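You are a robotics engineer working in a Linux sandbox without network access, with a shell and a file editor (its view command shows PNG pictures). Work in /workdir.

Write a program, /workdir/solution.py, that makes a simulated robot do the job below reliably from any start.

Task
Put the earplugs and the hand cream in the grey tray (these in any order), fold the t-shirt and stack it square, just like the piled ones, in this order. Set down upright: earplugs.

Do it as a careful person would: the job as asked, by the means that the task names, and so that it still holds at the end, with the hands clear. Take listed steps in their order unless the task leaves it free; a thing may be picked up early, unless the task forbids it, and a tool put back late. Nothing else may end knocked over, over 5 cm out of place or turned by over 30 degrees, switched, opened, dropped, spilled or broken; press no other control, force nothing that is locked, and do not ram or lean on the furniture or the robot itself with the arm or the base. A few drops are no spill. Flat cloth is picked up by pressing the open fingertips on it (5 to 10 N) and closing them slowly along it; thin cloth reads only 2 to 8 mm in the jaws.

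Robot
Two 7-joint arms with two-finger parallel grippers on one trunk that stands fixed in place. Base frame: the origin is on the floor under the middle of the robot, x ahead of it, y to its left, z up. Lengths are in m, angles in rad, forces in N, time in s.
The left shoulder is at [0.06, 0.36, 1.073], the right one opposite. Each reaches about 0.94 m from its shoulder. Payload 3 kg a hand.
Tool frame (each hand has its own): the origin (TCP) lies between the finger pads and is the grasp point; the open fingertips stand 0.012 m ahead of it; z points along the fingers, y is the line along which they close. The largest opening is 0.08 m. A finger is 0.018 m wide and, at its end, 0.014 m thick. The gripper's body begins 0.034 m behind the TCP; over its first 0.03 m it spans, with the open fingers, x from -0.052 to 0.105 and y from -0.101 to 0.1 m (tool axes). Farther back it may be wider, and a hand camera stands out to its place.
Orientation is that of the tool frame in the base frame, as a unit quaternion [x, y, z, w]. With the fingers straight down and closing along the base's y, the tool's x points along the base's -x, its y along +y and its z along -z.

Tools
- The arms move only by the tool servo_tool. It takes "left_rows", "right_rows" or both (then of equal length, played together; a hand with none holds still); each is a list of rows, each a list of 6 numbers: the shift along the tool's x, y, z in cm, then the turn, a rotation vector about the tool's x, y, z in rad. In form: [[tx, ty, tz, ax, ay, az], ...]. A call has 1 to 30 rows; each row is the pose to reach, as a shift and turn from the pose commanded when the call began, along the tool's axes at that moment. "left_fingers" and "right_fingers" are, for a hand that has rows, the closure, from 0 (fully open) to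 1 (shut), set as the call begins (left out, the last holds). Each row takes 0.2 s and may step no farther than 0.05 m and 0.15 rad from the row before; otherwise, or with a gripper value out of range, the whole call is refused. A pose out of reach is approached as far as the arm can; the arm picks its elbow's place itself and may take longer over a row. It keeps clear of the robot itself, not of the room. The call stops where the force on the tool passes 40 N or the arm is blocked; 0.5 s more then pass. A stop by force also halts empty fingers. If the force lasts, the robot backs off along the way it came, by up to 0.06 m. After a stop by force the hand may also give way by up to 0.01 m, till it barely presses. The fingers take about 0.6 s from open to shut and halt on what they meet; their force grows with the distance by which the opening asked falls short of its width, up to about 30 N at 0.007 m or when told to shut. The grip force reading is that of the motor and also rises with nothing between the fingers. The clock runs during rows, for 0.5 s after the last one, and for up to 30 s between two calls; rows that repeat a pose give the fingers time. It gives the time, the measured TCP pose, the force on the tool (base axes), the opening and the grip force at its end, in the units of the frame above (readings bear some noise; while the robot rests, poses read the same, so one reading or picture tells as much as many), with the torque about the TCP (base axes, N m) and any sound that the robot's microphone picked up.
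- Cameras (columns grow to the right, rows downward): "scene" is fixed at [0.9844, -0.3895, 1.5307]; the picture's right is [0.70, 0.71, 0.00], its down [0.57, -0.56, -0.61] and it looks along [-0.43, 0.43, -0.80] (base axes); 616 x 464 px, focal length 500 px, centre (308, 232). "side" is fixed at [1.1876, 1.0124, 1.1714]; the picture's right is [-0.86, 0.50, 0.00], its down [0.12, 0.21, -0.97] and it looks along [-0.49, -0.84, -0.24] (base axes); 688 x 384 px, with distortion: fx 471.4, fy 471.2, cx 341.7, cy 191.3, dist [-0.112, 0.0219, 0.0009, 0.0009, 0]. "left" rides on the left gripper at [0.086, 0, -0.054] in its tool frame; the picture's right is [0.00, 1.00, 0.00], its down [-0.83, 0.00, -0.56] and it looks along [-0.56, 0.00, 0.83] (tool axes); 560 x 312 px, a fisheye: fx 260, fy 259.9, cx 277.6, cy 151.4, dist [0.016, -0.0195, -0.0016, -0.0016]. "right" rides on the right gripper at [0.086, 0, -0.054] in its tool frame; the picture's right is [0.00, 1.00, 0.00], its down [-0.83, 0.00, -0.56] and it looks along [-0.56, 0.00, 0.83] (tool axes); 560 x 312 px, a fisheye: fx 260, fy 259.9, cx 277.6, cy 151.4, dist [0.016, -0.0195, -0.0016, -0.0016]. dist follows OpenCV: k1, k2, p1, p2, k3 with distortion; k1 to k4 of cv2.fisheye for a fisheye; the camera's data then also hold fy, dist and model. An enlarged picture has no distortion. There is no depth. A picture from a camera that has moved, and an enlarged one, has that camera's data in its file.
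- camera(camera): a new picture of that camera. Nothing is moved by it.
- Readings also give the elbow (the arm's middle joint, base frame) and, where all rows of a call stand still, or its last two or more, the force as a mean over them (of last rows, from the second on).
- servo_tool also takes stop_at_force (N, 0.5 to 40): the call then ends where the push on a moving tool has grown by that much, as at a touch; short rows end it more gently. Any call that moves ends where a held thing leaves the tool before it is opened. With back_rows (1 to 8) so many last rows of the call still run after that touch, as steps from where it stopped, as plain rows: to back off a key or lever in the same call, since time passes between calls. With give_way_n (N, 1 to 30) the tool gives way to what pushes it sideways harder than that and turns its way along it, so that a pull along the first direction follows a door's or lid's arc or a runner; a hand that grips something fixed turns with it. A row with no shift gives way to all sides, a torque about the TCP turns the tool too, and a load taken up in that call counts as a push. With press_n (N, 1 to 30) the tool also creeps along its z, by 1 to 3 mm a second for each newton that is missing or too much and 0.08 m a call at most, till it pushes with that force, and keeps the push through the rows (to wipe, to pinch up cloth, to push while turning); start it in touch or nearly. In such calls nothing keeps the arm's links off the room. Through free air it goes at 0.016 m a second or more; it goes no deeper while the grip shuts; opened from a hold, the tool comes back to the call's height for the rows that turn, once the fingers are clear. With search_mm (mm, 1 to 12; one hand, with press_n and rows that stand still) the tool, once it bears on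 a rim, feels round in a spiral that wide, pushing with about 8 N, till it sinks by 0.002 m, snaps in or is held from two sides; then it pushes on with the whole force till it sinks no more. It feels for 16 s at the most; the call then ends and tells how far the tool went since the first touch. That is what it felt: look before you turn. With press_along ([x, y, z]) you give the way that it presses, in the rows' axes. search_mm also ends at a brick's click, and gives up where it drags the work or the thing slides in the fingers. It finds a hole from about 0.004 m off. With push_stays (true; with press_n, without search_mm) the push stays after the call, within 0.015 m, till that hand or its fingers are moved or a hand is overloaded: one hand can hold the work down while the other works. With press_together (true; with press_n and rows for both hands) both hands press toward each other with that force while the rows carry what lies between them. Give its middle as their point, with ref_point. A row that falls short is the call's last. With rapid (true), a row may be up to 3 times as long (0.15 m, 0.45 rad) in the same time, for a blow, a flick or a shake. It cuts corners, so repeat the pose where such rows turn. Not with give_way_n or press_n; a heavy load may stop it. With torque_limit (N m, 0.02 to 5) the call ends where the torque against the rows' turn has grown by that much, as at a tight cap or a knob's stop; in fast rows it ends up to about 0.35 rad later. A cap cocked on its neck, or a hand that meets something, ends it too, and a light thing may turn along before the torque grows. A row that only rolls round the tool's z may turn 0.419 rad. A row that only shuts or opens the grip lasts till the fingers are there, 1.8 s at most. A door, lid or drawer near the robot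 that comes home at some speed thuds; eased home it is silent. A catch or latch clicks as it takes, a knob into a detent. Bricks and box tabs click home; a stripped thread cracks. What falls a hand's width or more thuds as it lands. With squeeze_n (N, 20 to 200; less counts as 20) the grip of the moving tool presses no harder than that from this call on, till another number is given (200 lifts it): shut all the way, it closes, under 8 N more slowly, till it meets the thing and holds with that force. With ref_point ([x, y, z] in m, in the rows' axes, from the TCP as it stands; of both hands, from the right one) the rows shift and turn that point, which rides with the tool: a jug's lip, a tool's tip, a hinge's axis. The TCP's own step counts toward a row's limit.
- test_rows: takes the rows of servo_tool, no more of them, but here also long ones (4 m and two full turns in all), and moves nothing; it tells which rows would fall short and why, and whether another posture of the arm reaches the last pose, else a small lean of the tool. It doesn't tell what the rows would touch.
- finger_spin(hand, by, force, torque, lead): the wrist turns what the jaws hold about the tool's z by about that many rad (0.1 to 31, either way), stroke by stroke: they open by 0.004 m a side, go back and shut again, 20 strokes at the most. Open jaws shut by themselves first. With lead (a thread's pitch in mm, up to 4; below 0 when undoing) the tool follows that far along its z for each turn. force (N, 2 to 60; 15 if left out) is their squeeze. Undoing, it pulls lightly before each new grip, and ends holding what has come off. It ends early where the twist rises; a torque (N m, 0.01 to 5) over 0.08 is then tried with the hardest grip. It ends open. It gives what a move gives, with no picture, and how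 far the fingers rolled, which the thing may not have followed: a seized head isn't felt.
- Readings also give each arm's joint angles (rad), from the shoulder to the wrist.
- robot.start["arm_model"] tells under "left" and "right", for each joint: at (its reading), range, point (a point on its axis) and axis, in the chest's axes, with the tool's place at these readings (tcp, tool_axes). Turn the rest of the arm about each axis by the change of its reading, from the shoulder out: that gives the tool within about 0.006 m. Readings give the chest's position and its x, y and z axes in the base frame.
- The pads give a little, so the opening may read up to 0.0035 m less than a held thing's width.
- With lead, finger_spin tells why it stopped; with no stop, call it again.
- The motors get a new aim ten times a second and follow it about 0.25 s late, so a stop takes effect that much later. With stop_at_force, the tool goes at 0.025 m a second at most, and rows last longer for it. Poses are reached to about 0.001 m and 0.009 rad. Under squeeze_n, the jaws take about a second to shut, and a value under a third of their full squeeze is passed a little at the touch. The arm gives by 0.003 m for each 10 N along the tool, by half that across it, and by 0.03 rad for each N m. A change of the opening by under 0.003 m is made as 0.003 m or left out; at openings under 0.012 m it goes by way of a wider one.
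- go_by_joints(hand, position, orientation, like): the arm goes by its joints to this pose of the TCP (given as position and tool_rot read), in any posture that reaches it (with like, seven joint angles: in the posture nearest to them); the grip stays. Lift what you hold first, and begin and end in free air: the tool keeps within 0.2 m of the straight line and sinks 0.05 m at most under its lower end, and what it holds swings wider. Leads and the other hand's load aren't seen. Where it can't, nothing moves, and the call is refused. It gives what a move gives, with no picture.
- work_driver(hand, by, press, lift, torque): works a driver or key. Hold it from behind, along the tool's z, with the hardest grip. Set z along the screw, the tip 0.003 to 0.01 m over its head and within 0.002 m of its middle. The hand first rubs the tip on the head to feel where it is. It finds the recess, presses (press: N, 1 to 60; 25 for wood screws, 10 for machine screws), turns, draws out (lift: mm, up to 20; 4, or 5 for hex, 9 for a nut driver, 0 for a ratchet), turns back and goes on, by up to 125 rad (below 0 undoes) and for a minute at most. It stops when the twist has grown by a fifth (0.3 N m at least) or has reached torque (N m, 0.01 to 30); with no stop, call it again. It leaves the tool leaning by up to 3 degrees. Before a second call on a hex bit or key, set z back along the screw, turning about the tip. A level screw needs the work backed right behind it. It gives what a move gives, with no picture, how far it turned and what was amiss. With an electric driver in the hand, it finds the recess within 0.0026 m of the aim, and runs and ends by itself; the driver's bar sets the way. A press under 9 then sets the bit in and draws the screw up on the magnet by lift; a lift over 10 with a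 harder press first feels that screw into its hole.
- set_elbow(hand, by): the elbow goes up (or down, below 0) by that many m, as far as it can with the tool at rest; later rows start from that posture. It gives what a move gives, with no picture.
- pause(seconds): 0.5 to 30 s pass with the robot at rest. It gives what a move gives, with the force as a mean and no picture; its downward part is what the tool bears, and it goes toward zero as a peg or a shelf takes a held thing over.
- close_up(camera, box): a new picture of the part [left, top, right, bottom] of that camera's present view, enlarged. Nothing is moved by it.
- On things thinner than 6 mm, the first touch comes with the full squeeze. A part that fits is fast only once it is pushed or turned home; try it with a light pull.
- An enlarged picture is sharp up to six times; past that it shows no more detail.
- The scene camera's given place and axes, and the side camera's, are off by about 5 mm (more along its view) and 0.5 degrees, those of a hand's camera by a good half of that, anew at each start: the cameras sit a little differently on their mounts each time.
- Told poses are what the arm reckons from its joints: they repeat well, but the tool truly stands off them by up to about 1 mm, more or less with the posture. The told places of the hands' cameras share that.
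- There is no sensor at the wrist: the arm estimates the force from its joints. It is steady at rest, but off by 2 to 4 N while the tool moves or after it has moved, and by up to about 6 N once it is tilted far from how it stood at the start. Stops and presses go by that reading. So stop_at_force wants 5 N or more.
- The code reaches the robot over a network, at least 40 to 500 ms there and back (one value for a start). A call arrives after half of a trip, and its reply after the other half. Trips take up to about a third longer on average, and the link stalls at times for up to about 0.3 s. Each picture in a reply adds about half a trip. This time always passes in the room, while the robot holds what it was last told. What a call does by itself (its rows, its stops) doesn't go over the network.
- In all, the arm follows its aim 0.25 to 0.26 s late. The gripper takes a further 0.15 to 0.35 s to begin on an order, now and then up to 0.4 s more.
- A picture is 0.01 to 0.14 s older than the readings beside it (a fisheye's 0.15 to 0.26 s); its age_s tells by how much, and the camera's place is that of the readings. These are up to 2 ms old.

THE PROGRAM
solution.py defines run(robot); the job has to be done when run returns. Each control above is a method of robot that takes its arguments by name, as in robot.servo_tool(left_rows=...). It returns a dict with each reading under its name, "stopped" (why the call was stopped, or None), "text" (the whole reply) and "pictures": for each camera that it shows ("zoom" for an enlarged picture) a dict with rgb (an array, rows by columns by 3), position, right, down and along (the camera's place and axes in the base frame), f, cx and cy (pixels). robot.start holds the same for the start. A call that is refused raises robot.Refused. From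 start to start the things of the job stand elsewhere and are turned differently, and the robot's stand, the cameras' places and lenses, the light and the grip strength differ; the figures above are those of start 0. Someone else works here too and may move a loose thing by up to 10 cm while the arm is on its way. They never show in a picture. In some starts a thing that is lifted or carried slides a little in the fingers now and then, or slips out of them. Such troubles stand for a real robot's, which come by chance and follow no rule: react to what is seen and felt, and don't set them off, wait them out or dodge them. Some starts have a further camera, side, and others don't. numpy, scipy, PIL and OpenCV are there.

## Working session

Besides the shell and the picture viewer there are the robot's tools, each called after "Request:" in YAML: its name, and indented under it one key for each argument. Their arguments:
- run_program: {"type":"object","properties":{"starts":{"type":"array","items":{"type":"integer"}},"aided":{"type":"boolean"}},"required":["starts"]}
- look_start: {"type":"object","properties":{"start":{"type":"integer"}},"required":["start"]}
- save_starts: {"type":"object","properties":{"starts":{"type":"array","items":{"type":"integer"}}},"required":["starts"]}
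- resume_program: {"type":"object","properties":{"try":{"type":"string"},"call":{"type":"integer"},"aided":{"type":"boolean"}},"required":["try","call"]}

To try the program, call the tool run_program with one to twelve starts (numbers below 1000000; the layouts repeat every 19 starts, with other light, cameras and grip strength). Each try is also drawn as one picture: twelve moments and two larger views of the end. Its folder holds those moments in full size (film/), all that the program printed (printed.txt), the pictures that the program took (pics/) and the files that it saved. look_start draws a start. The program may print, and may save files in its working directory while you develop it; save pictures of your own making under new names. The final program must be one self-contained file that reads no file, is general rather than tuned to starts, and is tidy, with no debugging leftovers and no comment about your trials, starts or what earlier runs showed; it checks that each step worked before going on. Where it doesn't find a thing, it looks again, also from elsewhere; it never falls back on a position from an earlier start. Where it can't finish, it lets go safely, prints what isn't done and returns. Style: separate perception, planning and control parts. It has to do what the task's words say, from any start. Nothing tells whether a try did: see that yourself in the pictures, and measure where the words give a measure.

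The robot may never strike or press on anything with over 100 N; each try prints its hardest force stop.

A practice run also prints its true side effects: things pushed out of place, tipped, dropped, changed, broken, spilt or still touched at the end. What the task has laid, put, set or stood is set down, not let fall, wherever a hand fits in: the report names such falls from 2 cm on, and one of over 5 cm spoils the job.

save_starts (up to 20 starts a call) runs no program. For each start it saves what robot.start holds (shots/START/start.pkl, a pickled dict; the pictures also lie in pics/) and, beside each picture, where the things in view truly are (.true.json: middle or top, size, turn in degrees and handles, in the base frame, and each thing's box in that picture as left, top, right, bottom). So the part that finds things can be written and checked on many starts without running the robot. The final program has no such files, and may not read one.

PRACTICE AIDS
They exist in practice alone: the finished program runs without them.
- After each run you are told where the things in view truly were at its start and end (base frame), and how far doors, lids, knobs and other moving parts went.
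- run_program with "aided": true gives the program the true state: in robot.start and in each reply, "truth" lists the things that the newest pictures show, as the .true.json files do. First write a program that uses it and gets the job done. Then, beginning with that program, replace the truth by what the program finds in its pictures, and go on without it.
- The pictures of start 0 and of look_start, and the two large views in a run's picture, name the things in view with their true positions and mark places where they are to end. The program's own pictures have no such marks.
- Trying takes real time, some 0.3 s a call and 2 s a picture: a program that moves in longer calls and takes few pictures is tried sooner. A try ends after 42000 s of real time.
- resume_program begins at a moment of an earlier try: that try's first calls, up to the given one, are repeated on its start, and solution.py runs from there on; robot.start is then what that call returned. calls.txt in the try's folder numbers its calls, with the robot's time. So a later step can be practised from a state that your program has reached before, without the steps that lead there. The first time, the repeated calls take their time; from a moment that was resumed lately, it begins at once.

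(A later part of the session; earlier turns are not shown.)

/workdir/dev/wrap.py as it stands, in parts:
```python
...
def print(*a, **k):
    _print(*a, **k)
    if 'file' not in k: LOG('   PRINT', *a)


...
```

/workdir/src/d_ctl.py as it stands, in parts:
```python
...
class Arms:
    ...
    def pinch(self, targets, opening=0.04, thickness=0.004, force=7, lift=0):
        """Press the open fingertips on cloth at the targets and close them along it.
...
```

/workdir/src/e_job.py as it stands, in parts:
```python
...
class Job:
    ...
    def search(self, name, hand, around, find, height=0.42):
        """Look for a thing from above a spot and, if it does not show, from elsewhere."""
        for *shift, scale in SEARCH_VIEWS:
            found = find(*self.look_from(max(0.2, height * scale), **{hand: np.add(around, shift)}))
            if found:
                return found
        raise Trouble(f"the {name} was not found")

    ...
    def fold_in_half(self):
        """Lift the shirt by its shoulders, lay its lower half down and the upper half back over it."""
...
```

View /workdir/v/m.png

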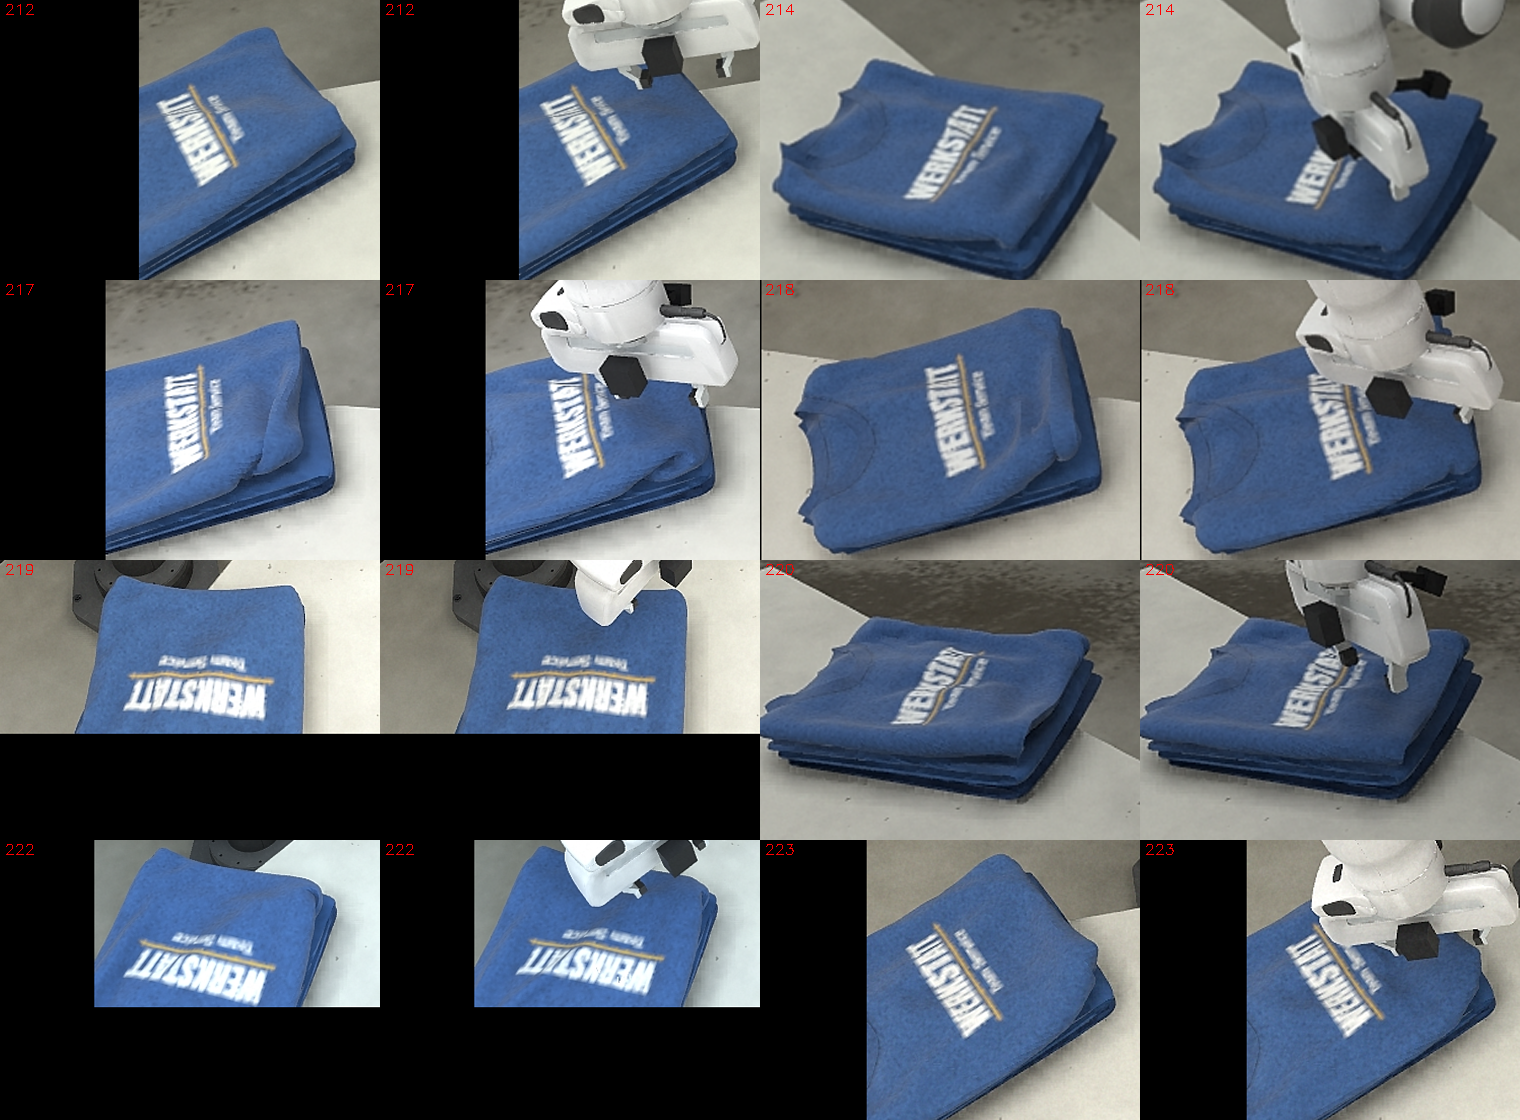

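```bash
cd /workdir && python3 - <<'EOF'
import glob,re
for run in ('069','070','080'):
  for d in sorted(glob.glob(f'/workdir/runs/{run}_start*')):
    T=open(d+'/log.txt').read(); S=T[T.index('STATE turn_over'):T.index('STATE fold_in_half')]
    h=re.search(r'STATE fold_in_half.*?T hem (\S+) (\S+) cuff \S+ \S+ neck (\S+)',T,re.S); lg=re.search(r'# half (?:None|Place\(centre=array\(\[).*?Place\(centre=array\(\[([^,]*),',T)
    o=''
    for k in 'lr':
        a=re.findall(r'\] pinch<pinch.*?\| '+k+r' .*? o([\d.]+) g(\d+)',S); b=re.findall(r'swing<lay_sh.*?\| '+k+r' .*? o([\d.]+) g(\d+)',S)[-1]
        o+=f' {k} '+','.join(x[0] for x in a).rjust(12)+f' >{b[0]} g{b[1]:2}'
    print(d[-3:],o,'p-n %.1f'%(100*(float(lg[1])-eval(h[3])[0])),'hem',','.join(re.findall(r'# hem (0\.\d{1,3})',T)),'inset',re.search(r'inset (\S+)',S)[1],'NOCOLLAR' if '# half None' in T else '')
EOF
```

```text
170  l     40.0,4.1 >3.8 g5  r     40.0,4.6 >4.1 g26 p-n 18.7 hem 0.5,0.589 inset 0.0822 
171  l     39.5,3.6 >3.4 g44 r 39.8,2.4,44.1,3.4 >3.2 g42 p-n 18.7 hem 0.594 inset 0.0845 
172  l     40.0,3.8 >3.4 g25 r     39.8,4.7 >4.0 g6  p-n 18.7 hem 0.596 inset 0.0815 
173  l     39.6,4.1 >3.8 g7  r     39.8,3.6 >3.4 g9  p-n 18.8 hem 0.562 inset 0.0841 
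174  l     39.9,3.8 >3.5 g32 r     39.9,3.8 >3.5 g10 p-n 19.4 hem 0.583 inset 0.0803 
175  l     39.9,3.6 >3.6 g39 r     39.6,4.2 >3.9 g8  p-n 19.2 hem 0.593 inset 0.0821 
176  l     40.0,3.7 >3.7 g38 r     40.0,3.4 >2.8 g10 p-n 19.2 hem 0.552 inset 0.0809 
177  l     40.0,4.3 >4.0 g8  r     39.5,4.5 >4.0 g28 p-n 19.2 hem 0.591 inset 0.0825 
178  l     40.0,3.6 >3.4 g36 r 39.5,2.1,43.7,2.6,48.1,3.4 >3.1 g37 p-n 18.8 hem 0.633,0.605,0.588 inset 0.0839 
179  l     40.0,4.0 >3.7 g8  r     40.0,3.7 >3.5 g44 p-n 18.9 hem 0.578 inset 0.0821 
180  l     39.6,4.3 >3.8 g21 r     40.1,6.0 >4.3 g21 p-n 19.0 hem 0.581 inset 0.0839 
184  l     39.9,4.0 >3.8 g8  r     39.9,4.4 >4.2 g22 p-n 19.3 hem 0.595 inset 0.083 
181  l     40.0,3.6 >3.2 g36 r     39.6,4.0 >4.0 g36 p-n 19.3 hem 0.572 inset 0.082 
182  l     40.0,4.2 >3.9 g21 r     39.8,3.2 >3.0 g21 p-n 19.4 hem 0.597 inset 0.083 
183  l     40.0,4.5 >4.2 g21 r     39.7,4.2 >3.8 g21 p-n 19.3 hem 0.563 inset 0.0809 
185  l     39.6,4.0 >3.6 g22 r 39.9,2.3,44.2,3.6 >3.6 g22 p-n 18.6 hem 0.61,0.592 inset 0.0807 
186  l     40.0,3.5 >3.2 g41 r     40.0,3.8 >3.5 g8  p-n 19.4 hem 0.59 inset 0.085 
187  l     40.0,3.8 >3.7 g33 r 39.8,2.7,43.7,3.4 >3.2 g33 p-n 18.7 hem 0.599 inset 0.0833 
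188  l     40.0,3.8 >3.5 g42 r 40.0,2.2,44.3,2.7,48.3,4.9 >4.6 g25 p-n 18.5 hem 0.627,0.594 inset 0.0845 
189  l     39.9,4.0 >3.9 g30 r     40.0,4.0 >3.9 g31 p-n 19.0 hem 0.565 inset 0.0796 
190  l     40.1,4.4 >3.6 g4  r     40.1,4.6 >3.6 g24 p-n 18.3 hem 0.5,0.5,0.595 inset 0.0823 
191  l     40.0,4.0 >4.0 g8  r     39.6,4.7 >4.0 g25 p-n 19.0 hem 0.582 inset 0.0839 
192  l     40.0,4.0 >3.6 g7  r 40.0,2.5,44.3,2.9,48.2,4.3 >4.0 g42 p-n 18.6 hem 0.637,0.611,0.588 inset 0.0835 
197  l     40.0,3.8 >3.6 g10 r     40.0,4.6 >4.2 g32 p-n 19.0 hem 0.584 inset 0.0844 
212  l          3.6 >3.4 g29 r          3.4 >2.9 g29 p-n 18.9 hem 0.575 inset 0.0854 
213  l          3.9 >3.9 g9  r          3.5 >2.3 g7  p-n 18.5 hem 0.568 inset 0.0804 
214  l          3.9 >3.7 g10 r          4.1 >3.7 g34 p-n 19.1 hem 0.585 inset 0.0838 
215  l          4.3 >4.0 g3  r          3.3 >3.0 g21 p-n 18.6 hem 0.592 inset 0.0796 
216  l          3.8 >3.2 g29 r          4.2 >3.8 g29 p-n 19.3 hem 0.595 inset 0.0819 
217  l          3.8 >3.4 g34 r          3.4 >3.0 g33 p-n 18.7 hem 0.578 inset 0.0843 
218  l          3.7 >3.7 g10 r      2.5,5.3 >4.8 g4  p-n 18.5 hem 0.597 inset 0.0816 
219  l          3.8 >3.5 g12 r          3.5 >3.0 g38 p-n 18.3 hem 0.582 inset 0.0805 
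220  l          4.2 >3.9 g9  r          3.9 >3.6 g41 p-n 19.2 hem 0.592 inset 0.082 
221  l          3.8 >3.5 g10 r  2.6,2.4,3.4 >3.4 g39 p-n 18.8 hem 0.616,0.596 inset 0.0824 
222  l          4.1 >3.6 g9  r          3.6 >3.2 g7  p-n 19.0 hem 0.589 inset 0.082 
223  l          3.6 >3.6 g29 r      2.7,3.3 >3.0 g5  p-n 16.7 hem 0.586 inset 0.0834 
```

```bash
cd /workdir && cat build.sh && wc -l src/* && cat src/e_job.py
```

```text
#!/bin/bash
# build.sh [dev-file]
cd /workdir
if [ -z "$1" ]; then
  cat src/[a-e]_*.py | python3 -c "
import sys,re
s=sys.stdin.read()
s=s.replace('def note(*values):\n    print(*values)\n\n\n','')
print(re.sub(r'(?m)^ +note\(.*\n','',s),end='')" > solution.py
else cat src/[a-e]_*.py dev/wrap.py dev/$1.py > solution.py; fi
python3 -m py_compile solution.py && wc -l solution.py
   93 src/a_base.py
  422 src/b_see.py
  221 src/c_plan.py
  141 src/d_ctl.py
  528 src/e_job.py
 1405 total
# ------------------------------------------------------------------------------------- the job

HOLDS_CLOTH, HOLDS_TWO_LAYERS, HOLDS_FOUR_LAYERS = 0.0015, 0.003, 0.0058
CUFF_HALF_SPAN, SHOULDER_HALF_SPAN = 0.338, 0.18
LOWER_HALF, HEM_MARGIN = 0.31, 0.035
FOLDING_Y = 0.045
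GATHERED_BY_REPEAT = 0.013
# Where to look from in turn: shifts along x and y, and the share of the first height.
SEARCH_VIEWS = ((0, 0, 1), (0.05, -0.1, 1), (-0.03, 0.1, 1), (-0.04, 0, 0.6), (-0.04, -0.15, 0.6), (0.06, 0, 0.6))


class Job:
    """The steps of the job; each looks before it acts and checks what came of it."""

    def __init__(self, robot):
        self.robot, self.arms = robot, Arms(robot)
        self.bench = Bench(ROUGH_BENCH_HEIGHT, None, None)
        self.mount_shift = {hand: np.zeros(3) for hand in HANDS}
        self.pile = self.pile_home = self.tray = self.tray_home = None
        self.pile_height = ROUGH_PILE_HEIGHT

    def let_go(self):
        """Put down what the hands hold and take them clear."""
        arms, z = self.arms, self.bench.z
        hanging = {hand: arms.pose(hand) for hand in HANDS
                   if HOLDS_CLOTH <= arms.opening(hand) < 0.012 and arms.pose(hand).point[2] > z + 0.15}
        with suppress(Trouble):
            arms.stay(HANDS, openings={hand: 0.04 for hand in HANDS if arms.opening(hand) < HOLDS_CLOTH})
            if 0.02 < arms.opening("left") < 0.06 and arms.reading["left_grip_force"] > 5:
                arms.lower("left", z + 0.022)
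            elif hanging:
                middle = np.mean([held.point for held in hanging.values()], 0)
                y = np.clip(middle[1], -0.05, 0.1)
                way = np.array([(0.15, 0, 0.6), (0.25, 0, 0.4), (0.2, 0, 0.13)]) + (self.bench.front, y, z)
                arms.move(*({hand: shifted(held, point - middle) for hand, held in hanging.items()} for point in way))
        with suppress(Trouble):
            arms.stay(HANDS, openings={hand: arms.opening(hand) + 0.025 for hand in HANDS})
            arms.move({hand: raised(arms.pose(hand), max(0, z + 0.16 - arms.pose(hand).point[2])) for hand in HANDS})

    @contextmanager
    def attempt(self, name):
        """Let go after a failure, so that the caller can look again and repeat the step."""
        try:
            yield
        except Trouble as trouble:
            print(f"An attempt to {name} failed: {trouble}.")
            self.let_go()

    def insist(self, name, step):
        for _ in range(2):
            with self.attempt(name):
                return step()
        raise Trouble(f"it was not possible to {name}")

    # Looking

    def picture(self, hand):
        data = self.robot.camera(camera=hand)["pictures"][hand]
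        return Picture(data, self.arms.opening(hand), self.bench.z, self.mount_shift[hand])

    def look_from(self, height, **spots):
        """Take the named hands, open, above these spots and get a picture from each."""
        self.arms.move({hand: reaching(hand, np.asarray(xy), self.bench.z + height, 0) for hand, xy in spots.items()},
                       openings={hand: FULL_OPENING for hand in spots})
        for hand in spots:
            self.arms.unwind(hand)
        return [self.picture(hand) for hand in spots]

    def search(self, name, hand, around, find, height=0.42):
        """Look for a thing from above a spot and, if it does not show, from elsewhere."""
        for *shift, scale in SEARCH_VIEWS:
            found = find(*self.look_from(max(0.2, height * scale), **{hand: np.add(around, shift)}))
            if found:
                return found
        raise Trouble(f"the {name} was not found")

    def see_pile(self, expected):
        around = np.clip(expected.centre[0] - 0.14, 0.5, 0.64), max(expected.centre[1], -0.68)
        self.pile = self.search("pile", "right", around, lambda picture: follow_pile(
            picture, self.bench, self.pile._replace(place=expected), self.pile_height))
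        return self.pile.place

    def see_shirt(self, name, y, find):
        """Look for a feature of the shirt with both hands and, if it does not show, from elsewhere."""
        for x, apart, height in ((0.56, 0.17, 0.36), (0.62, 0.2, 0.42), (0.53, 0.15, 0.3)):
            pictures = self.look_from(height, left=(x, y + apart), right=(x, y - apart))
            outlines = cloth_outlines(pictures, self.bench, 0.004, pile=self.pile)
            found = outlines and find(outlines[0], pictures)
            if found:
                return found, outlines[0]
        raise Trouble(f"the shirt's {name} was not found")

    def survey(self):
        """Calibrate the hand cameras and measure the table and the pile."""
        for x, height in ((0.6, 0.40), (0.56, 0.43), (0.62, 0.36)):
            pictures = self.look_from(height, left=(x, 0.25), right=(x, -0.55))
            shifts = [find_mount_shift(picture, self.arms.pose(hand)) for hand, picture in zip(HANDS, pictures)]
            if all(shift is not None for shift in shifts):
                break
        self.mount_shift.update({hand: shift for hand, shift in zip(HANDS, shifts) if shift is not None})
        self.bench = self.search("table", "left", (0.53, 0.25), lambda picture: find_bench([picture], self.bench.z))
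        bare = find_bare_spot([self.picture("left")], self.bench)
        self.arms.move({"left": pose(bare, self.bench.z + 0.1)}, openings={"left": 0.02})
        self.arms.move({"left": pose(bare, self.bench.z + 0.025)}, stop_at_force=8)
        self.arms.move({"left": raised(self.arms.pose("left"), -0.03)}, step=0.0015, stop_at_force=6)
        self.arms.touch_down(["left"], 9)
        self.bench = self.bench._replace(z=self.arms.pose("left").point[2] - FINGERTIP)
        self.arms.rise(["left"], 0.12)
        self.pile = self.search("pile", "right", (0.62, -0.58), lambda picture: find_pile(picture, self.bench), 0.46)
        self.pile_home = self.pile.place

    # Jars and tray

    def see_jars(self):
        """Look for the tray and the jars. Tells how the jars lie and where there is cloth."""
        jars, trays, cloth = dict.fromkeys(JARS), [], []

        def find(picture):
            jars.update({jar: find_jar(picture, self.bench, jar) for jar in JARS if not jars[jar]})
            trays.extend(filter(None, [find_tray(picture, self.bench)]))
            cloth.extend(cloth_outlines([picture], self.bench, 0.01))
            return trays and all(jars.values())

        y = max(self.bench.left - 0.33, self.tray.centre[1] - 0.05 if self.tray else 0)
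        self.search("tray or a jar", "left", (0.62, y), find, 0.36)
        self.tray = trays[0]
        for jar in self.waiting(jars):
            if jar.plain:  # Only a look from right above tells whether it lies flat or on its rim.
                self.arms.move({"left": reaching("left", jars[jar].centre - [0, 0.025], self.bench.z + 0.25, -90)})
                jars[jar] = find_jar(self.picture("left"), self.bench, jar) or jars[jar]
        return jars, cloth

    def waiting(self, jars):
        """The jars that do not yet stand in the tray."""
        return [jar for jar, lie in jars.items() if lie.tip or not in_tray(jar, lie.centre, self.tray)]

    def fill_tray(self):
        """Handle one jar at a time, looking anew each time, until both stand in the tray."""
        for _ in range(12):
            jars, cloth = self.see_jars()
            if not self.waiting(jars):
                return
            jar = self.waiting(jars)[0]
            with self.attempt(f"move the {jar.name}"):
                if jars[jar].tip:
                    self.stand_up(jar, jars[jar])
                else:
                    self.put_in_tray(jar, jars, cloth)
        raise Trouble("the jars did not get into the tray")

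    def pick(self, jar, lie, grasp, by_ends=False):
        """Take a jar, checking on the way that it is still there. Tells where it was taken."""
        arms = self.arms
        width, opening = (jar.height, jar.height + 0.02) if by_ends else (2 * jar.radius, FULL_OPENING)
        for gap, leeway in ((0.12, 0.025), (0.055, 0.012)):
            arms.move({"left": raised(grasp, gap)}, openings={"left": opening})
            seen = find_jar(self.picture("left"), self.bench, jar, lie)
            if not seen or distance(seen.centre, lie.centre) > leeway:
                raise Trouble("it is no longer where it was")
            grasp, lie = shifted(grasp, np.append(seen.centre - lie.centre, 0)), seen
        arms.move({"left": raised(grasp, 0.035)})
        if not arms.lower("left", grasp.point[2]):
            raise Trouble("the fingers met something")
        arms.set_fingers(["left"], 0, squeeze_n=25)
        if abs(arms.opening("left") - width) > 0.009:
            raise Trouble("the grasp missed")
        return grasp

    def put_in_tray(self, jar, jars, cloth):
        """Carry a standing jar over the tray's wall and set it down; if that fails, take it back."""
        arms, other = self.arms, next(other for other in JARS if other != jar)
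        slot = plan_slot(jar, self.tray, other, jars[other].centre)
        walls = evenly(np.repeat(rectangle(self.tray, TRAY_LENGTH, TRAY_WIDTH), 5, 0))
        obstacles = np.vstack([jars[other].centre + other.radius * unit(np.arange(0, 360, 30)), walls, *cloth])
        plan = plan_jar_move(jars[jar].centre, slot, self.bench.z + jar.grip, obstacles)
        if plan is None:
            raise Trouble("it is out of reach")
        grasp, goal = self.pick(jar, jars[jar], plan[0]), plan[1]
        for start, end in ((grasp, goal), (goal, grasp)):
            arms.move(*plan_carry(start, end, other, jars[other].centre), step=0.025)
            if arms.lower("left", end.point[2], slack=0.016):
                break
        arms.release(["left"], arms.opening("left") + 0.012, (0, 0, 0.1))

    def stand_up(self, jar, lie):
        """Take a fallen jar one step toward standing: to a bare corner, or through a quarter turn there."""
        arms, z = self.arms, self.bench.z + jar.radius
        corner = np.array([self.bench.front + 0.1, self.bench.left - 0.1])
        if lie.tip == 180:
            grasp = self.pick(jar, lie, reaching("left", lie.centre, self.bench.z + jar.grip, -90))
            goal = pose(corner, z + 0.014, 180, 60, 0)
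        elif distance(lie.centre, corner) > 0.06 or abs(lie.angle) > 25:
            yaw = wrap(lie.angle + 135, 180) - 45
            grasp = self.pick(jar, lie, reaching("left", lie.centre, z + 0.016, yaw), by_ends=True)
            goal = pose(corner, z + 0.012, yaw - lie.angle)
        else:
            grasp = self.pick(jar, lie, pose(spot(lie, jar.height / 2 - 0.013, 0), z, lie.angle + 180))
            height = unit(jar.tilt) @ (jar.radius, jar.height - 0.013) - 0.005
            goal = pose(corner, self.bench.z + height, 180, jar.tilt, 0)
        lift = 0.042 if distance(lie.centre, corner) > 0.06 else 0.025
        arms.move({"left": raised(grasp, lift)}, {"left": raised(goal, lift)}, step=0.03)
        arms.lower("left", goal.point[2])
        arms.release(["left"], arms.opening("left") + 0.02, -0.06 * goal.axes[:, 2])
        arms.rise(["left"], 0.1)

    def slide_tray(self, goal):
        """Slide the tray by one of its walls, so slowly that the jars in it stay as they stand."""
        arms = self.arms
        for _ in range(6):
            jars, _ = self.see_jars()
            if distance(self.tray.centre, goal.centre) < 0.02 and abs(self.tray.angle - goal.angle) < 10:
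                return
            point = plan_tray_hold(self.tray, jars)
            hold, target = (pose(spot(tray, *point), self.bench.z + 0.021, tray.angle) for tray in (self.tray, goal))
            with self.attempt("slide the tray"):
                arms.approach({"left": hold}, (0.1, 0.04), 0.028)
                if arms.lower("left", hold.point[2]):
                    arms.set_fingers(["left"], 0, squeeze_n=20)
                    arms.move({"left": raised(target, arms.pose("left").point[2] - target.point[2])}, step=0.002)
                    self.tray = goal
                arms.release(["left"], 0.025, (0, 0, 0.1))
        raise Trouble("the tray could not be slid")

    def clear_tray_away(self):
        self.tray_home = self.tray
        aside = np.array([np.clip(self.tray.centre[0], 0.66, 0.76), min(self.bench.left - 0.06, 0.47)])
        self.slide_tray(Place(aside, 0))
        self.fill_tray()

    def return_tray(self):
        self.slide_tray(self.tray_home)
        self.fill_tray()

    # Pile

    def fetch_pile(self, left_limit):
        """Slide the pile to where both hands reach it, keeping it to the right of a limit."""
        goal = Place(np.array([self.bench.front + 0.095, -0.43]), -68)
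        place = self.see_pile(self.pile.place)
        for _ in range(6):
            turn = wrap(goal.angle - place.angle)
            if distance(place.centre, goal.centre) < 0.015 and abs(turn) < 7:
                return
            aim = goal._replace(angle=place.angle + turn * (abs(turn) > 5))
            with self.attempt("slide the pile"):
                way = plan_drag(self.pile, aim, self.bench, left_limit)
                z = self.bench.z + self.pile_height + FINGERTIP
                self.pile_height += self.arms.drag(*({"right": pose(finger.centre, z, finger.angle)} for finger in way))
                place = aim
            place = self.see_pile(place)
        raise Trouble("the pile could not be slid")

    def return_pile(self):
        """Push the pile home by its rim, since pressing on it would shift the shirt that it carries."""
        home, bare = self.pile_home, self.pile
        if misplacement(self.see_pile(bare.place), bare.place) < 0.05:
            self.pile = bare
        for _ in range(5):
            miss = misplacement(self.pile.place, home)
            plans = [plan_push(self.pile, home, way) for way in (0, -90)]
            fingers, end = min(plans, key=lambda plan: misplacement(plan[1], home))
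            note("push", self.pile.place, fingers[0], fingers[-1], end, "home", home)
            if miss < 0.02 or misplacement(end, home) > miss - 0.008:
                break
            with self.attempt("push the pile"):
                self.arms.push("right", fingers, self.bench.z)
            self.see_pile(end)
        if misplacement(self.pile.place, home) > 0.045:
            raise Trouble("the pile could not be put back")

    # Shirt

    def check_hold(self, hands=HANDS, least=HOLDS_CLOTH):
        for hand in hands:
            if self.arms.opening(hand) < least:
< truncated lines 294-305 >
...        return repeats
            opening = min(opening + wider, 0.07)
            self.arms.release(list(targets), opening, (0, 0, 0.04))
        raise Trouble("the cloth could not be pinched")

    def lane(self):
        """The middle of the free stretch of table between the pile and the tray."""
        pile_edge = rectangle(*self.pile)[:, 1].max()
        return np.clip((pile_edge + self.tray.centre[1] - TRAY_WIDTH / 2) / 2, -0.01, 0.03)

    def see_cuffs(self):
        def find_roughly(picture):
            outlines = cloth_outlines([picture], self.bench, 0.006, pile=self.pile)
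            return outlines and find_cuffs(outlines[0])

        def find_closely(picture):
            outlines = cloth_outlines([picture], self.bench, 0.006, Grid.around(middle, 0.2, 0.001), self.pile)
            return outlines and find_cuffs(outlines[0])

        rough = self.search("shirt's cuffs", "right", (0.56, self.pile.place.centre[1] + 0.42), find_roughly, 0.3)
        middle = (rough[0].point + rough[1].point) / 2
        return self.search("shirt's cuffs", "right", middle - [0.04, 0], find_closely, 0.2)

    def spread(self):
        """Lift the shirt by its cuffs and lay it down with its hem toward the robot."""
        arms, z, front, y = self.arms, self.bench.z, self.bench.front, self.lane()
        left, right = self.see_cuffs()
        way = min(left, right, key=lambda corner: corner.point[0]).inward
        at_left, at_right = spot(Place(left.point, way), 0.039, 0.014), spot(Place(right.point, way), 0.012, 0.012)
        arms.move({"left": pose(at_left + [-0.07, 0.33], z + 0.21, way - 47, 12)}, openings={"left": 0.04})
        self.pinch({"right": pose(at_right, z, way - 27)}, {"right": 0.01 * unit(way + 45)}, thickness=0.008)
        arms.move({"right": pose(at_right + [0.008, -0.052], z + 0.11, way - 27, 30, 80)})
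        self.pinch({"left": pose(at_left, z, way - 47, 12)}, {"left": 0.01 * unit(way)})
        wide = CUFF_HALF_SPAN
        arms.move({"left": pose((0.62, at_left[1] + 0.13), z + 0.26, -35, 30),
                   "right": pose((0.66, at_right[1] - 0.07), z + 0.26, 10, 30)},
                  {"left": pose((0.62, y + 0.18), z + 0.51, -25, 45),
                   "right": pose((0.62, y - wide), z + 0.51, 0, 45)},
                  {"left": pose((0.56, y + wide), z + 0.66, -15, 55),
                   "right": pose((0.56, y - wide), z + 0.66, -5, 55)})
        self.check_hold()
        path = ((3, front - 0.05, 0.59, wide, 45), (5, front - 0.05, 0.36, wide, 30), (8, 0.84, 0.24, wide, 30),
                (3, 0.89, 0.33, wide, 40), (6, 0.87, 0.07, 0.30, 22))
        arms.move(*(Swing(rows, "even", abreast(straight_ahead(y), x, z + height, half_span, tilt, (None, None)))
                    for rows, x, height, half_span, tilt in path))
        self.check_hold()
        arms.release(HANDS, 0.06)

    def take_edge(self, place, points, force=7):
        """Pinch both layers at two points of an edge that faces the robot. Tells the half span that keeps it taut."""
        targets = {hand: pose(point, self.bench.z, place.angle + yaw)
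                   for hand, point, yaw in zip(HANDS, points, (-90, 90))}
        deeper = dict.fromkeys(HANDS, 0.002 * unit(place.angle))
        self.pinch(targets, deeper, HOLDS_TWO_LAYERS, wider=0.004, force=force, lift=0.02)
        return distance(*(self.arms.pose(hand).point for hand in HANDS)) / 2 + 0.003

    def swing(self, line, half_span, *path):
        """Carry the cloth between both hands through (rows, pace, distance along the line, height, tilt)."""
        self.arms.move(*(Swing(rows, pace, abreast(line, along, self.bench.z + height, half_span, tilt))
                         for rows, pace, along, height, tilt in path))
        self.check_hold()

    def turn_over(self):
        """Lift the shirt by its hem and lay it down, other side up, with its collar toward the robot."""
        line, clear = straight_ahead(self.lane()), self.bench.front - 0.06
        (hem, length), _ = self.see_shirt("hem", self.lane(), lambda outline, _: find_hem(outline))
        note("hem edge", hem, length)
        half_span = self.take_edge(hem, spot(hem, 0.03, np.array([1, -1]) * (length / 2 - 0.015)))
        self.swing(line, half_span, (7, "start", 0.62, 0.36, 10), (7, "stop", 0.58, 0.72, 40))
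        self.swing(line, half_span, (3, "soft", clear, 0.68, 35), (6, "soft", clear, 0.31, 10),
                   (10, "soft", 0.86, 0.45, 40), (2, "even", 0.86, 0.45, 40), (10, "soft", 0.86, 0.06, 15))
        self.arms.release(HANDS, 0.05)

    def fold_in_half(self):
        """Lift the shirt by its shoulders, lay its lower half down and the upper half back over it."""
        hem_goal = self.bench.front + 0.045
        collar, outline = self.see_shirt("collar", self.lane(), lambda outline, _: find_collar(outline))
        note("collar", collar)
        sides = np.array([1, -1]) * SHOULDER_HALF_SPAN
        inset = 0.034 + np.nanmedian([extent(outline, collar, side)[0] for side in sides])
        half_span = self.take_edge(collar, spot(collar, inset, sides), force=9)
        drag_height = 0.394 - 1.25 * (inset - 0.085)
        for leeway in (0.02, 0.02, 0.025, 0.03, 0.05):
            hem = self.lay_lower_half(half_span, drag_height)
            note("hem", hem.centre[0] if hem else 0.5, hem, "inset", inset, "height", drag_height)
            if hem and hem.centre[0] < hem_goal + leeway:
                fold = hem._replace(centre=hem.centre + [LOWER_HALF, 0])
                self.lay_shoulders(half_span, fold, inset)
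                return self.hang_out(fold)
            drag_height += max((hem_goal - hem.centre[0]) / 3, -0.02) if hem else 0.008
        raise Trouble("the hem could not be laid")

    def lay_lower_half(self, half_span, drag_height):
        """Draw the hanging shirt over the table's edge and begin to fold it back. Tells how the hem lies."""
        line, clear = straight_ahead(FOLDING_Y), self.bench.front - 0.06
        self.swing(line, half_span, (7, "start", 0.62, 0.36, 10), (7, "stop", 0.58, 0.70, 40))
        self.swing(line, half_span, (3, "soft", clear, 0.66, 35), (6, "soft", clear, 0.22, 10),
                   (8, "soft", 0.87, 0.20, 30), (5, "soft", 0.87, drag_height, 40))
        self.swing(line, half_span, (3, "start", 0.89, 0.31, 35), (2, "stop", 0.925, 0.27, 35),
                   (7, "soft", 0.76, 0.17, 0))
        return find_laid_hem([self.picture(hand) for hand in HANDS], self.bench, FOLDING_Y)

    def lay_shoulders(self, half_span, fold, inset):
        """Bring the shoulders down briskly, so that the collar swings out ahead of them, and let go.

        The fold mirrors a slant of the lower half, so the hands turn by nearly twice that slant.
        """
        line, end = fold._replace(angle=1.6 * fold.angle), inset - LOWER_HALF - 0.012
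        self.swing(line, half_span, (2, "soft", end + 0.085, 0.16, 0))
        self.swing(line, half_span, (2, "even", end - 0.005, 0.10, 0), (1, "even", end, 0.03, 0),
                   (2, "even", end, 0.024, 0))
        self.arms.release(HANDS, 0.04)

    def hang_out(self, fold):
        """Slide the halved shirt partly over the table's edge and back, so that its wrinkles fall out."""
        stops = [Place(np.array([self.bench.front + hem + LOWER_HALF, FOLDING_Y]), 0) for hem in (-0.125, HEM_MARGIN)]
        self.arms.drag(*({hand: fingertips_at(pose(spot(place, -0.07, across), self.bench.z, 0, 14), 0.001)
                          for hand, across in zip(HANDS, (0.15, -0.17))} for place in (fold, *stops)),
                       opening=0.04, step=0.0135)

    def see_half(self):
        """The halved shirt's middle line, from its print away from its collar, and its outline."""
        logo, outline = self.see_shirt("print", FOLDING_Y, lambda outline, pictures: find_print(
            pictures, outline, self.bench.z + 0.01))
        collar = find_collar(outline)
        in_line_with_print = collar and abs(local(logo, collar.centre)[1]) < 0.025
        middle = logo._replace(angle=heading(logo.centre - collar.centre)) if in_line_with_print else logo
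        note("half", collar, logo, middle.angle, [extent(outline, middle, across) for across in (0.135, -0.135)])
        length = np.ptp(extent(outline, middle, self.pile.width / 2))
        if abs(middle.angle) > 12 or not abs(length - self.pile.length) < 0.05:
            raise Trouble("the shirt does not lie folded in half")
        return middle, outline

    def take_crease(self, middle, outline):
        """Pinch the halved shirt at both ends of its left crease, one hand at a time as the arms come close.

        Tells the two points and how much more cloth each hand has gathered by repeating its pinch.
        """
        arms, z, crease = self.arms, self.bench.z, self.pile.width / 2
        hem = self.bench.front + HEM_MARGIN - spot(middle, 0, crease)[0]
        far = spot(middle, extent(outline, middle, crease)[1] - 0.025, crease + 0.009)
        nears = spot(middle, hem + np.array([0.048, 0.04, 0.032, 0.024]), crease - 0.002)
        lean = next((tilt for tilt in range(12, 40, 2)
                     if stretch("left", pose(far, z + 0.016, -180, tilt, 0)) < FULL_STRETCH), 40)
        arms.move(Swing(8, "start", {"left": pose((0.68, 0.25), z + 0.26, -100, 5, -20),
                                     "right": pose((0.55, -0.15), z + 0.3, 0, 5)}),
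                  Swing(7, "stop", {"left": pose(far, z + 0.1, -180, lean, 0),
                                    "right": pose(nears[0] - [0.03, 0.24], z + 0.14, 0, 20)}))
        left_repeats = self.pinch({"left": pose(far, z, -180, lean, 0)}, {"left": -0.005 * unit(middle.angle)},
                                  least=0.0036, opening=0.05, thickness=0.008, force=9)
        arms.move({"left": pose(far - [0.005, 0], z + 0.052, -180, 34, -62)})
        for near in nears:
            if arms.gets_to("right", pose(near - [0.02, 0.07], z + 0.08, 0, 20), pose(near, z + 0.075, 0, 20)):
                break
        right_repeats = self.pinch({"right": pose(near, z, 0, 20)}, {"right": (0, 0)},
                                   least=HOLDS_FOUR_LAYERS, opening=0.05, wider=0.01, thickness=0.008, force=9)
        return near, far, GATHERED_BY_REPEAT * np.array([left_repeats, right_repeats])

    def fold_onto_pile(self, middle, outline):
        """Lift the halved shirt along its left crease and lay it on the pile with both sides under."""
        arms, z, pile = self.arms, self.bench.z, self.pile
        near, far, gathered = self.take_crease(middle, outline)
        half_span = distance(near, far) / 2 + 0.003
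        arms.move(Swing(5, "soft", {"left": pose(far - [0, 0.02], z + 0.12, -180, 34, -55),
                                    "right": pose(near - [0.003, 0.02], z + 0.12, 0, 28, 25)}),
                  Swing(8, "start", in_line(np.array([0.70, 0.06]), 30, z + 0.36, half_span, 20)),
                  Swing(9, "stop", in_line(np.array([0.62, -0.12]), 85, z + 0.64, half_span, 35)))
        self.check_hold()
        alongs = 0.025 - pile.length / 2 + np.array([0, 2 * half_span])

        def over_pile(tilt, insets, heights):
            """Each hand so far in from the pile's right edge and so high above its top."""
            points = spot(pile.place, alongs, np.subtract(insets, pile.width / 2))
            return {hand: reaching(hand, point, z + self.pile_height + height, pile.place.angle + yaw, tilt, 0.70)
                    for hand, point, height, yaw in zip(HANDS, points, heights, (0, 180))}

        # The doubled lower end, in the left hand, needs more cloth for its creases than the shoulders do.
        above = over_pile(30, (0.02, 0.025), (0.56, 0.55) - gathered)
        arms.move(Swing(9, "soft", above), Swing(4, "even", above))
        arms.move(Swing(12, "soft", over_pile(20, (0.288, 0.283), (0.28, 0.254) - gathered)))
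        arms.move(Swing(12, "soft", over_pile(0, (0.015, 0.038) + gathered, (0.04, 0.04))))
        self.check_hold()
        arms.release(HANDS, 0.04, np.append(-0.02 * unit(pile.place.angle + 30), 0.08))
        self.pile_height += 0.022
        clear = {"left": pose((0.5, 0.2), z + 0.36), "right": pose((0.52, pile.place.centre[1]), z + 0.41)}
        arms.move(Swing(9, "soft", clear), openings=dict.fromkeys(HANDS, FULL_OPENING))

    def smooth_corner(self):
        """Stroke out the bulge that forms where the two folds cross, at the pile's lower left corner."""
        place, length, width = self.pile
        for from_end, from_side, way in ((0.115, 0.05, 165), (0.075, 0.06, 148)):
            held = Place(spot(place, from_end - length / 2, width / 2 - from_side), place.angle + way)
            self.arms.smooth("right", held, self.bench.z + self.pile_height)

    def lies_square(self):
        """Whether the shirt keeps to the pile's edges and shows its print straight and in the middle."""
        place, length, width = self.pile

        def find(picture):
            outlines = cloth_outlines([picture], self.bench, self.pile_height, Grid.around(place.centre, 0.3, 0.002))
            logo = outlines and find_print([picture], outlines[0], self.bench.z + self.pile_height + 0.01)
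            return logo and (logo, outlines[0])

        around = np.clip(place.centre[0] - 0.1, 0.5, 0.66), max(place.centre[1], -0.68)
        logo, outline = self.search("stacked shirt", "right", around, find)
        along, across = local(place, outline)
        overhang = max(abs(along).max() - length / 2, abs(across).max() - width / 2)
        note("square", overhang, local(place, logo.centre), wrap(logo.angle - place.angle, 180))
        off_middle, skew = abs(local(place, logo.centre)[1]), abs(wrap(logo.angle - place.angle, 180))
        return overhang < 0.035 and off_middle < 0.025 and skew < 10

    def stack_shirt(self):
        self.clear_tray_away()
        self.insist("spread the shirt", self.spread)
        self.insist("turn the shirt over", self.turn_over)
        self.insist("fold the shirt in half", self.fold_in_half)
        middle, outline = self.see_half()
        self.fetch_pile(outline[:, 1].min())
        self.fold_onto_pile(middle, outline)
        self.smooth_corner()
        if not self.lies_square():
            print("Not done: the t-shirt is on the pile, but it does not lie square.")


def note(*values):
    print(*values)


def run(robot):
    job = Job(robot)
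    steps = [("find the table and the pile", job.survey),
             ("put the earplugs and the hand cream in the tray", job.fill_tray),
             ("fold the t-shirt and stack it", job.stack_shirt),
             ("put the tray back", job.return_tray),
             ("put the pile back", job.return_pile)]
    for index, (_, step) in enumerate(steps):
        try:
            step()
        except Trouble as trouble:
            job.let_go()
            print(f"Stopped, since {trouble}. Not done: " + "; ".join(name for name, _ in steps[index:]) + ".")
            return
```

```bash
cd /workdir && cat src/d_ctl.py
```

```text
# ------------------------------------------------------------------------------------- control

class Arms:
    """Moves the two hands and keeps the latest readings."""

    def __init__(self, robot):
        self.robot, self.reading = robot, robot.start

    def pose(self, hand):
        return Pose(np.array(self.reading[hand + "_position"], float),
                    Rotation.from_quat(self.reading[hand + "_tool_rot"]).as_matrix())

    def opening(self, hand):
        return self.reading[hand + "_opening"]

    def load(self, hand):
        return self.reading[hand + "_ft_force"][2]

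    def _servo(self, rows, openings, options):
        call = {hand + "_rows": hand_rows for hand, hand_rows in rows.items()}
        call.update({hand + "_fingers": float(np.clip(1 - opening / FULL_OPENING, 0, 1))
                     for hand, opening in (openings or {}).items() if hand in rows})
        try:
            self.reading = self.robot.servo_tool(**call, **options)
        except self.robot.Refused as refusal:
            raise Trouble(f"a move was refused: {refusal}") from refusal
        return self.reading["stopped"]

    def move(self, *legs, openings=None, step=0.048, **options):
        """Follow the legs. Tells whether a touch that was felt for ended the move."""
        tracks = plan_tracks({hand: self.pose(hand) for hand in HANDS}, legs, step)
        for first in range(0, len(next(iter(tracks.values()))) - 1, 30):
            rows = {}
            for hand, track in tracks.items():
                base = track[first]
                rows[hand] = [[*(100 * (target.point - base.point) @ base.axes).tolist(),
                               *turn_between(base, target).as_rotvec().tolist()]
                              for target in track[first + 1:first + 31]]
            rapid = any(distance(a.point, b.point) > 0.0495 or turn_between(a, b).magnitude() > 0.148
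                        for track in tracks.values() for a, b in zip(track[first:first + 30], track[first + 1:]))
            stopped = self._servo(rows, openings, dict(options, rapid=True) if rapid else options)
            if stopped and "stop_at_force" in options:
                return True
            if stopped:
                raise Trouble(f"a move was stopped: {stopped}")
        for hand, track in tracks.items():
            if distance(self.pose(hand).point, track[-1].point) > 0.03:
                raise Trouble(f"the {hand} hand did not get where it should")
        return False

    def gets_to(self, hand, *poses):
        """Try a move that the other arm may be in the way of; the arms keep clear of each other."""
        with suppress(Trouble):
            self.move(*({hand: target} for target in poses))
        return distance(self.pose(hand).point, poses[-1].point) < 0.004

    def unwind(self, hand):
        """Bring the elbow back above the arm if it has swung aside. The hand must be in free air."""
        if abs(self.reading[hand + "_joint angles"][2]) > 0.45:
            try:
                self.reading = self.robot.go_by_joints(hand=hand, position=self.reading[hand + "_position"],
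                                                       orientation=self.reading[hand + "_tool_rot"], like=EASY_JOINTS)
            except self.robot.Refused:
                self.reading = self.robot.set_elbow(hand=hand, by=0.3)

    def stay(self, hands, rows=1, openings=None, **options):
        self._servo({hand: [[0.0] * 6] * rows for hand in hands}, openings, options)

    def set_fingers(self, hands, opening, **options):
        self.stay(hands, openings={hand: opening for hand in hands}, **options)

    def approach(self, targets, gaps, opening):
        """Come down on the targets from above, through these heights over them."""
        self.move(*({hand: raised(target, gap) for hand, target in targets.items()} for gap in gaps),
                  openings=dict.fromkeys(targets, opening))

    def rise(self, hands, by):
        self.move({hand: raised(self.pose(hand), by) for hand in hands})

    def lower(self, hand, z, slack=0.008):
        """Go straight down to a height or a touch. Tells whether the hand came that near to the height."""
        for force in (5, 9):
            here = self.pose(hand)
            self.move({hand: raised(here, z - here.point[2])}, step=0.005, stop_at_force=force)
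            if self.pose(hand).point[2] < z + slack:
                return True
        return False

    def release(self, hands, opening, away=(0, 0, 0.08)):
        self.set_fingers(hands, opening)
        self.move({hand: shifted(self.pose(hand), away) for hand in hands})

    def touch_down(self, hands, force):
        """Creep down until each hand presses on what lies under it."""
        for _ in range(8):
            self.stay(hands, 3, press_n=force)
            if min(self.load(hand) for hand in hands) > force - 2.5:
                return
        raise Trouble("nothing was felt under the fingers")

    def pinch(self, targets, opening=0.04, thickness=0.004, force=7, lift=0):
        """Press the open fingertips on cloth at the targets and close them along it.

        The jaws settle on the cloth's true thickness only once they are lifted off the table.
        """
        contacts = {hand: fingertips_at(target, thickness) for hand, target in targets.items()}
        self.approach(contacts, (0.05, 0.016, 0.005, 0), opening)
        self.touch_down(list(targets), force)
        self.set_fingers(list(targets), 0, press_n=force, squeeze_n=200)
        if lift:
            self.move(Swing(3, "even", {hand: raised(self.pose(hand), lift) for hand in targets}))

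    def drag(self, contacts, *legs, opening=0.02, step=0.048):
        """Press on a thing, about at the contacts, and slide it. Tells how much higher it was felt."""
        self.approach(contacts, (0.07, 0.025, 0.01), opening)
        self.touch_down(list(contacts), 6)
        higher = {hand: self.pose(hand).point[2] - contact.point[2] for hand, contact in contacts.items()}
        self.move(*({hand: raised(leg[hand], higher[hand]) for hand in leg} for leg in legs), step=step, press_n=10)
        self.rise(list(contacts), 0.08)
        return max(higher.values())

    def smooth(self, hand, place, z, steps=5):
        """Hold cloth down at a place with one finger while the other, a little higher, strokes away from it."""
        start = pose(spot(place, 0.019, 0), z + FINGERTIP, place.angle - 90, 5, place.angle)
        openings, step = np.linspace(0.02, FULL_OPENING, steps + 1, retstep=True)
        self.approach({hand: start}, (0.08, 0.03, 0.01), openings[0])
        self.touch_down([hand], 8)
        self.set_fingers([hand], openings[1], press_n=8)
        for opening in openings[2:]:
            self.move({hand: shifted(self.pose(hand), start.axes[:, 1] * step / 2)}, openings={hand: opening}, press_n=8)
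        self.rise([hand], 0.09)

    def push(self, hand, places, z):
        """Push a thing along the table with the open fingers, their tips just above the height z."""
        places = [places[0]._replace(centre=spot(places[0], back, 0)) for back in (-0.04, -0.022, -0.008)] + places
        poses = [fingertips_at(pose(place.centre, z, place.angle, 4), 0.005) for place in places]
        self.approach({hand: poses[0]}, (0.1, 0.025, 0.008, 0), FULL_OPENING)
        self.move(*({hand: target} for target in poses[1:]), stop_at_force=20)
        here = self.pose(hand)
        back = shifted(here, np.append(0.035 * here.axes[:2, 0], 0.005))
        self.move({hand: back}, {hand: raised(back, 0.1)})
```

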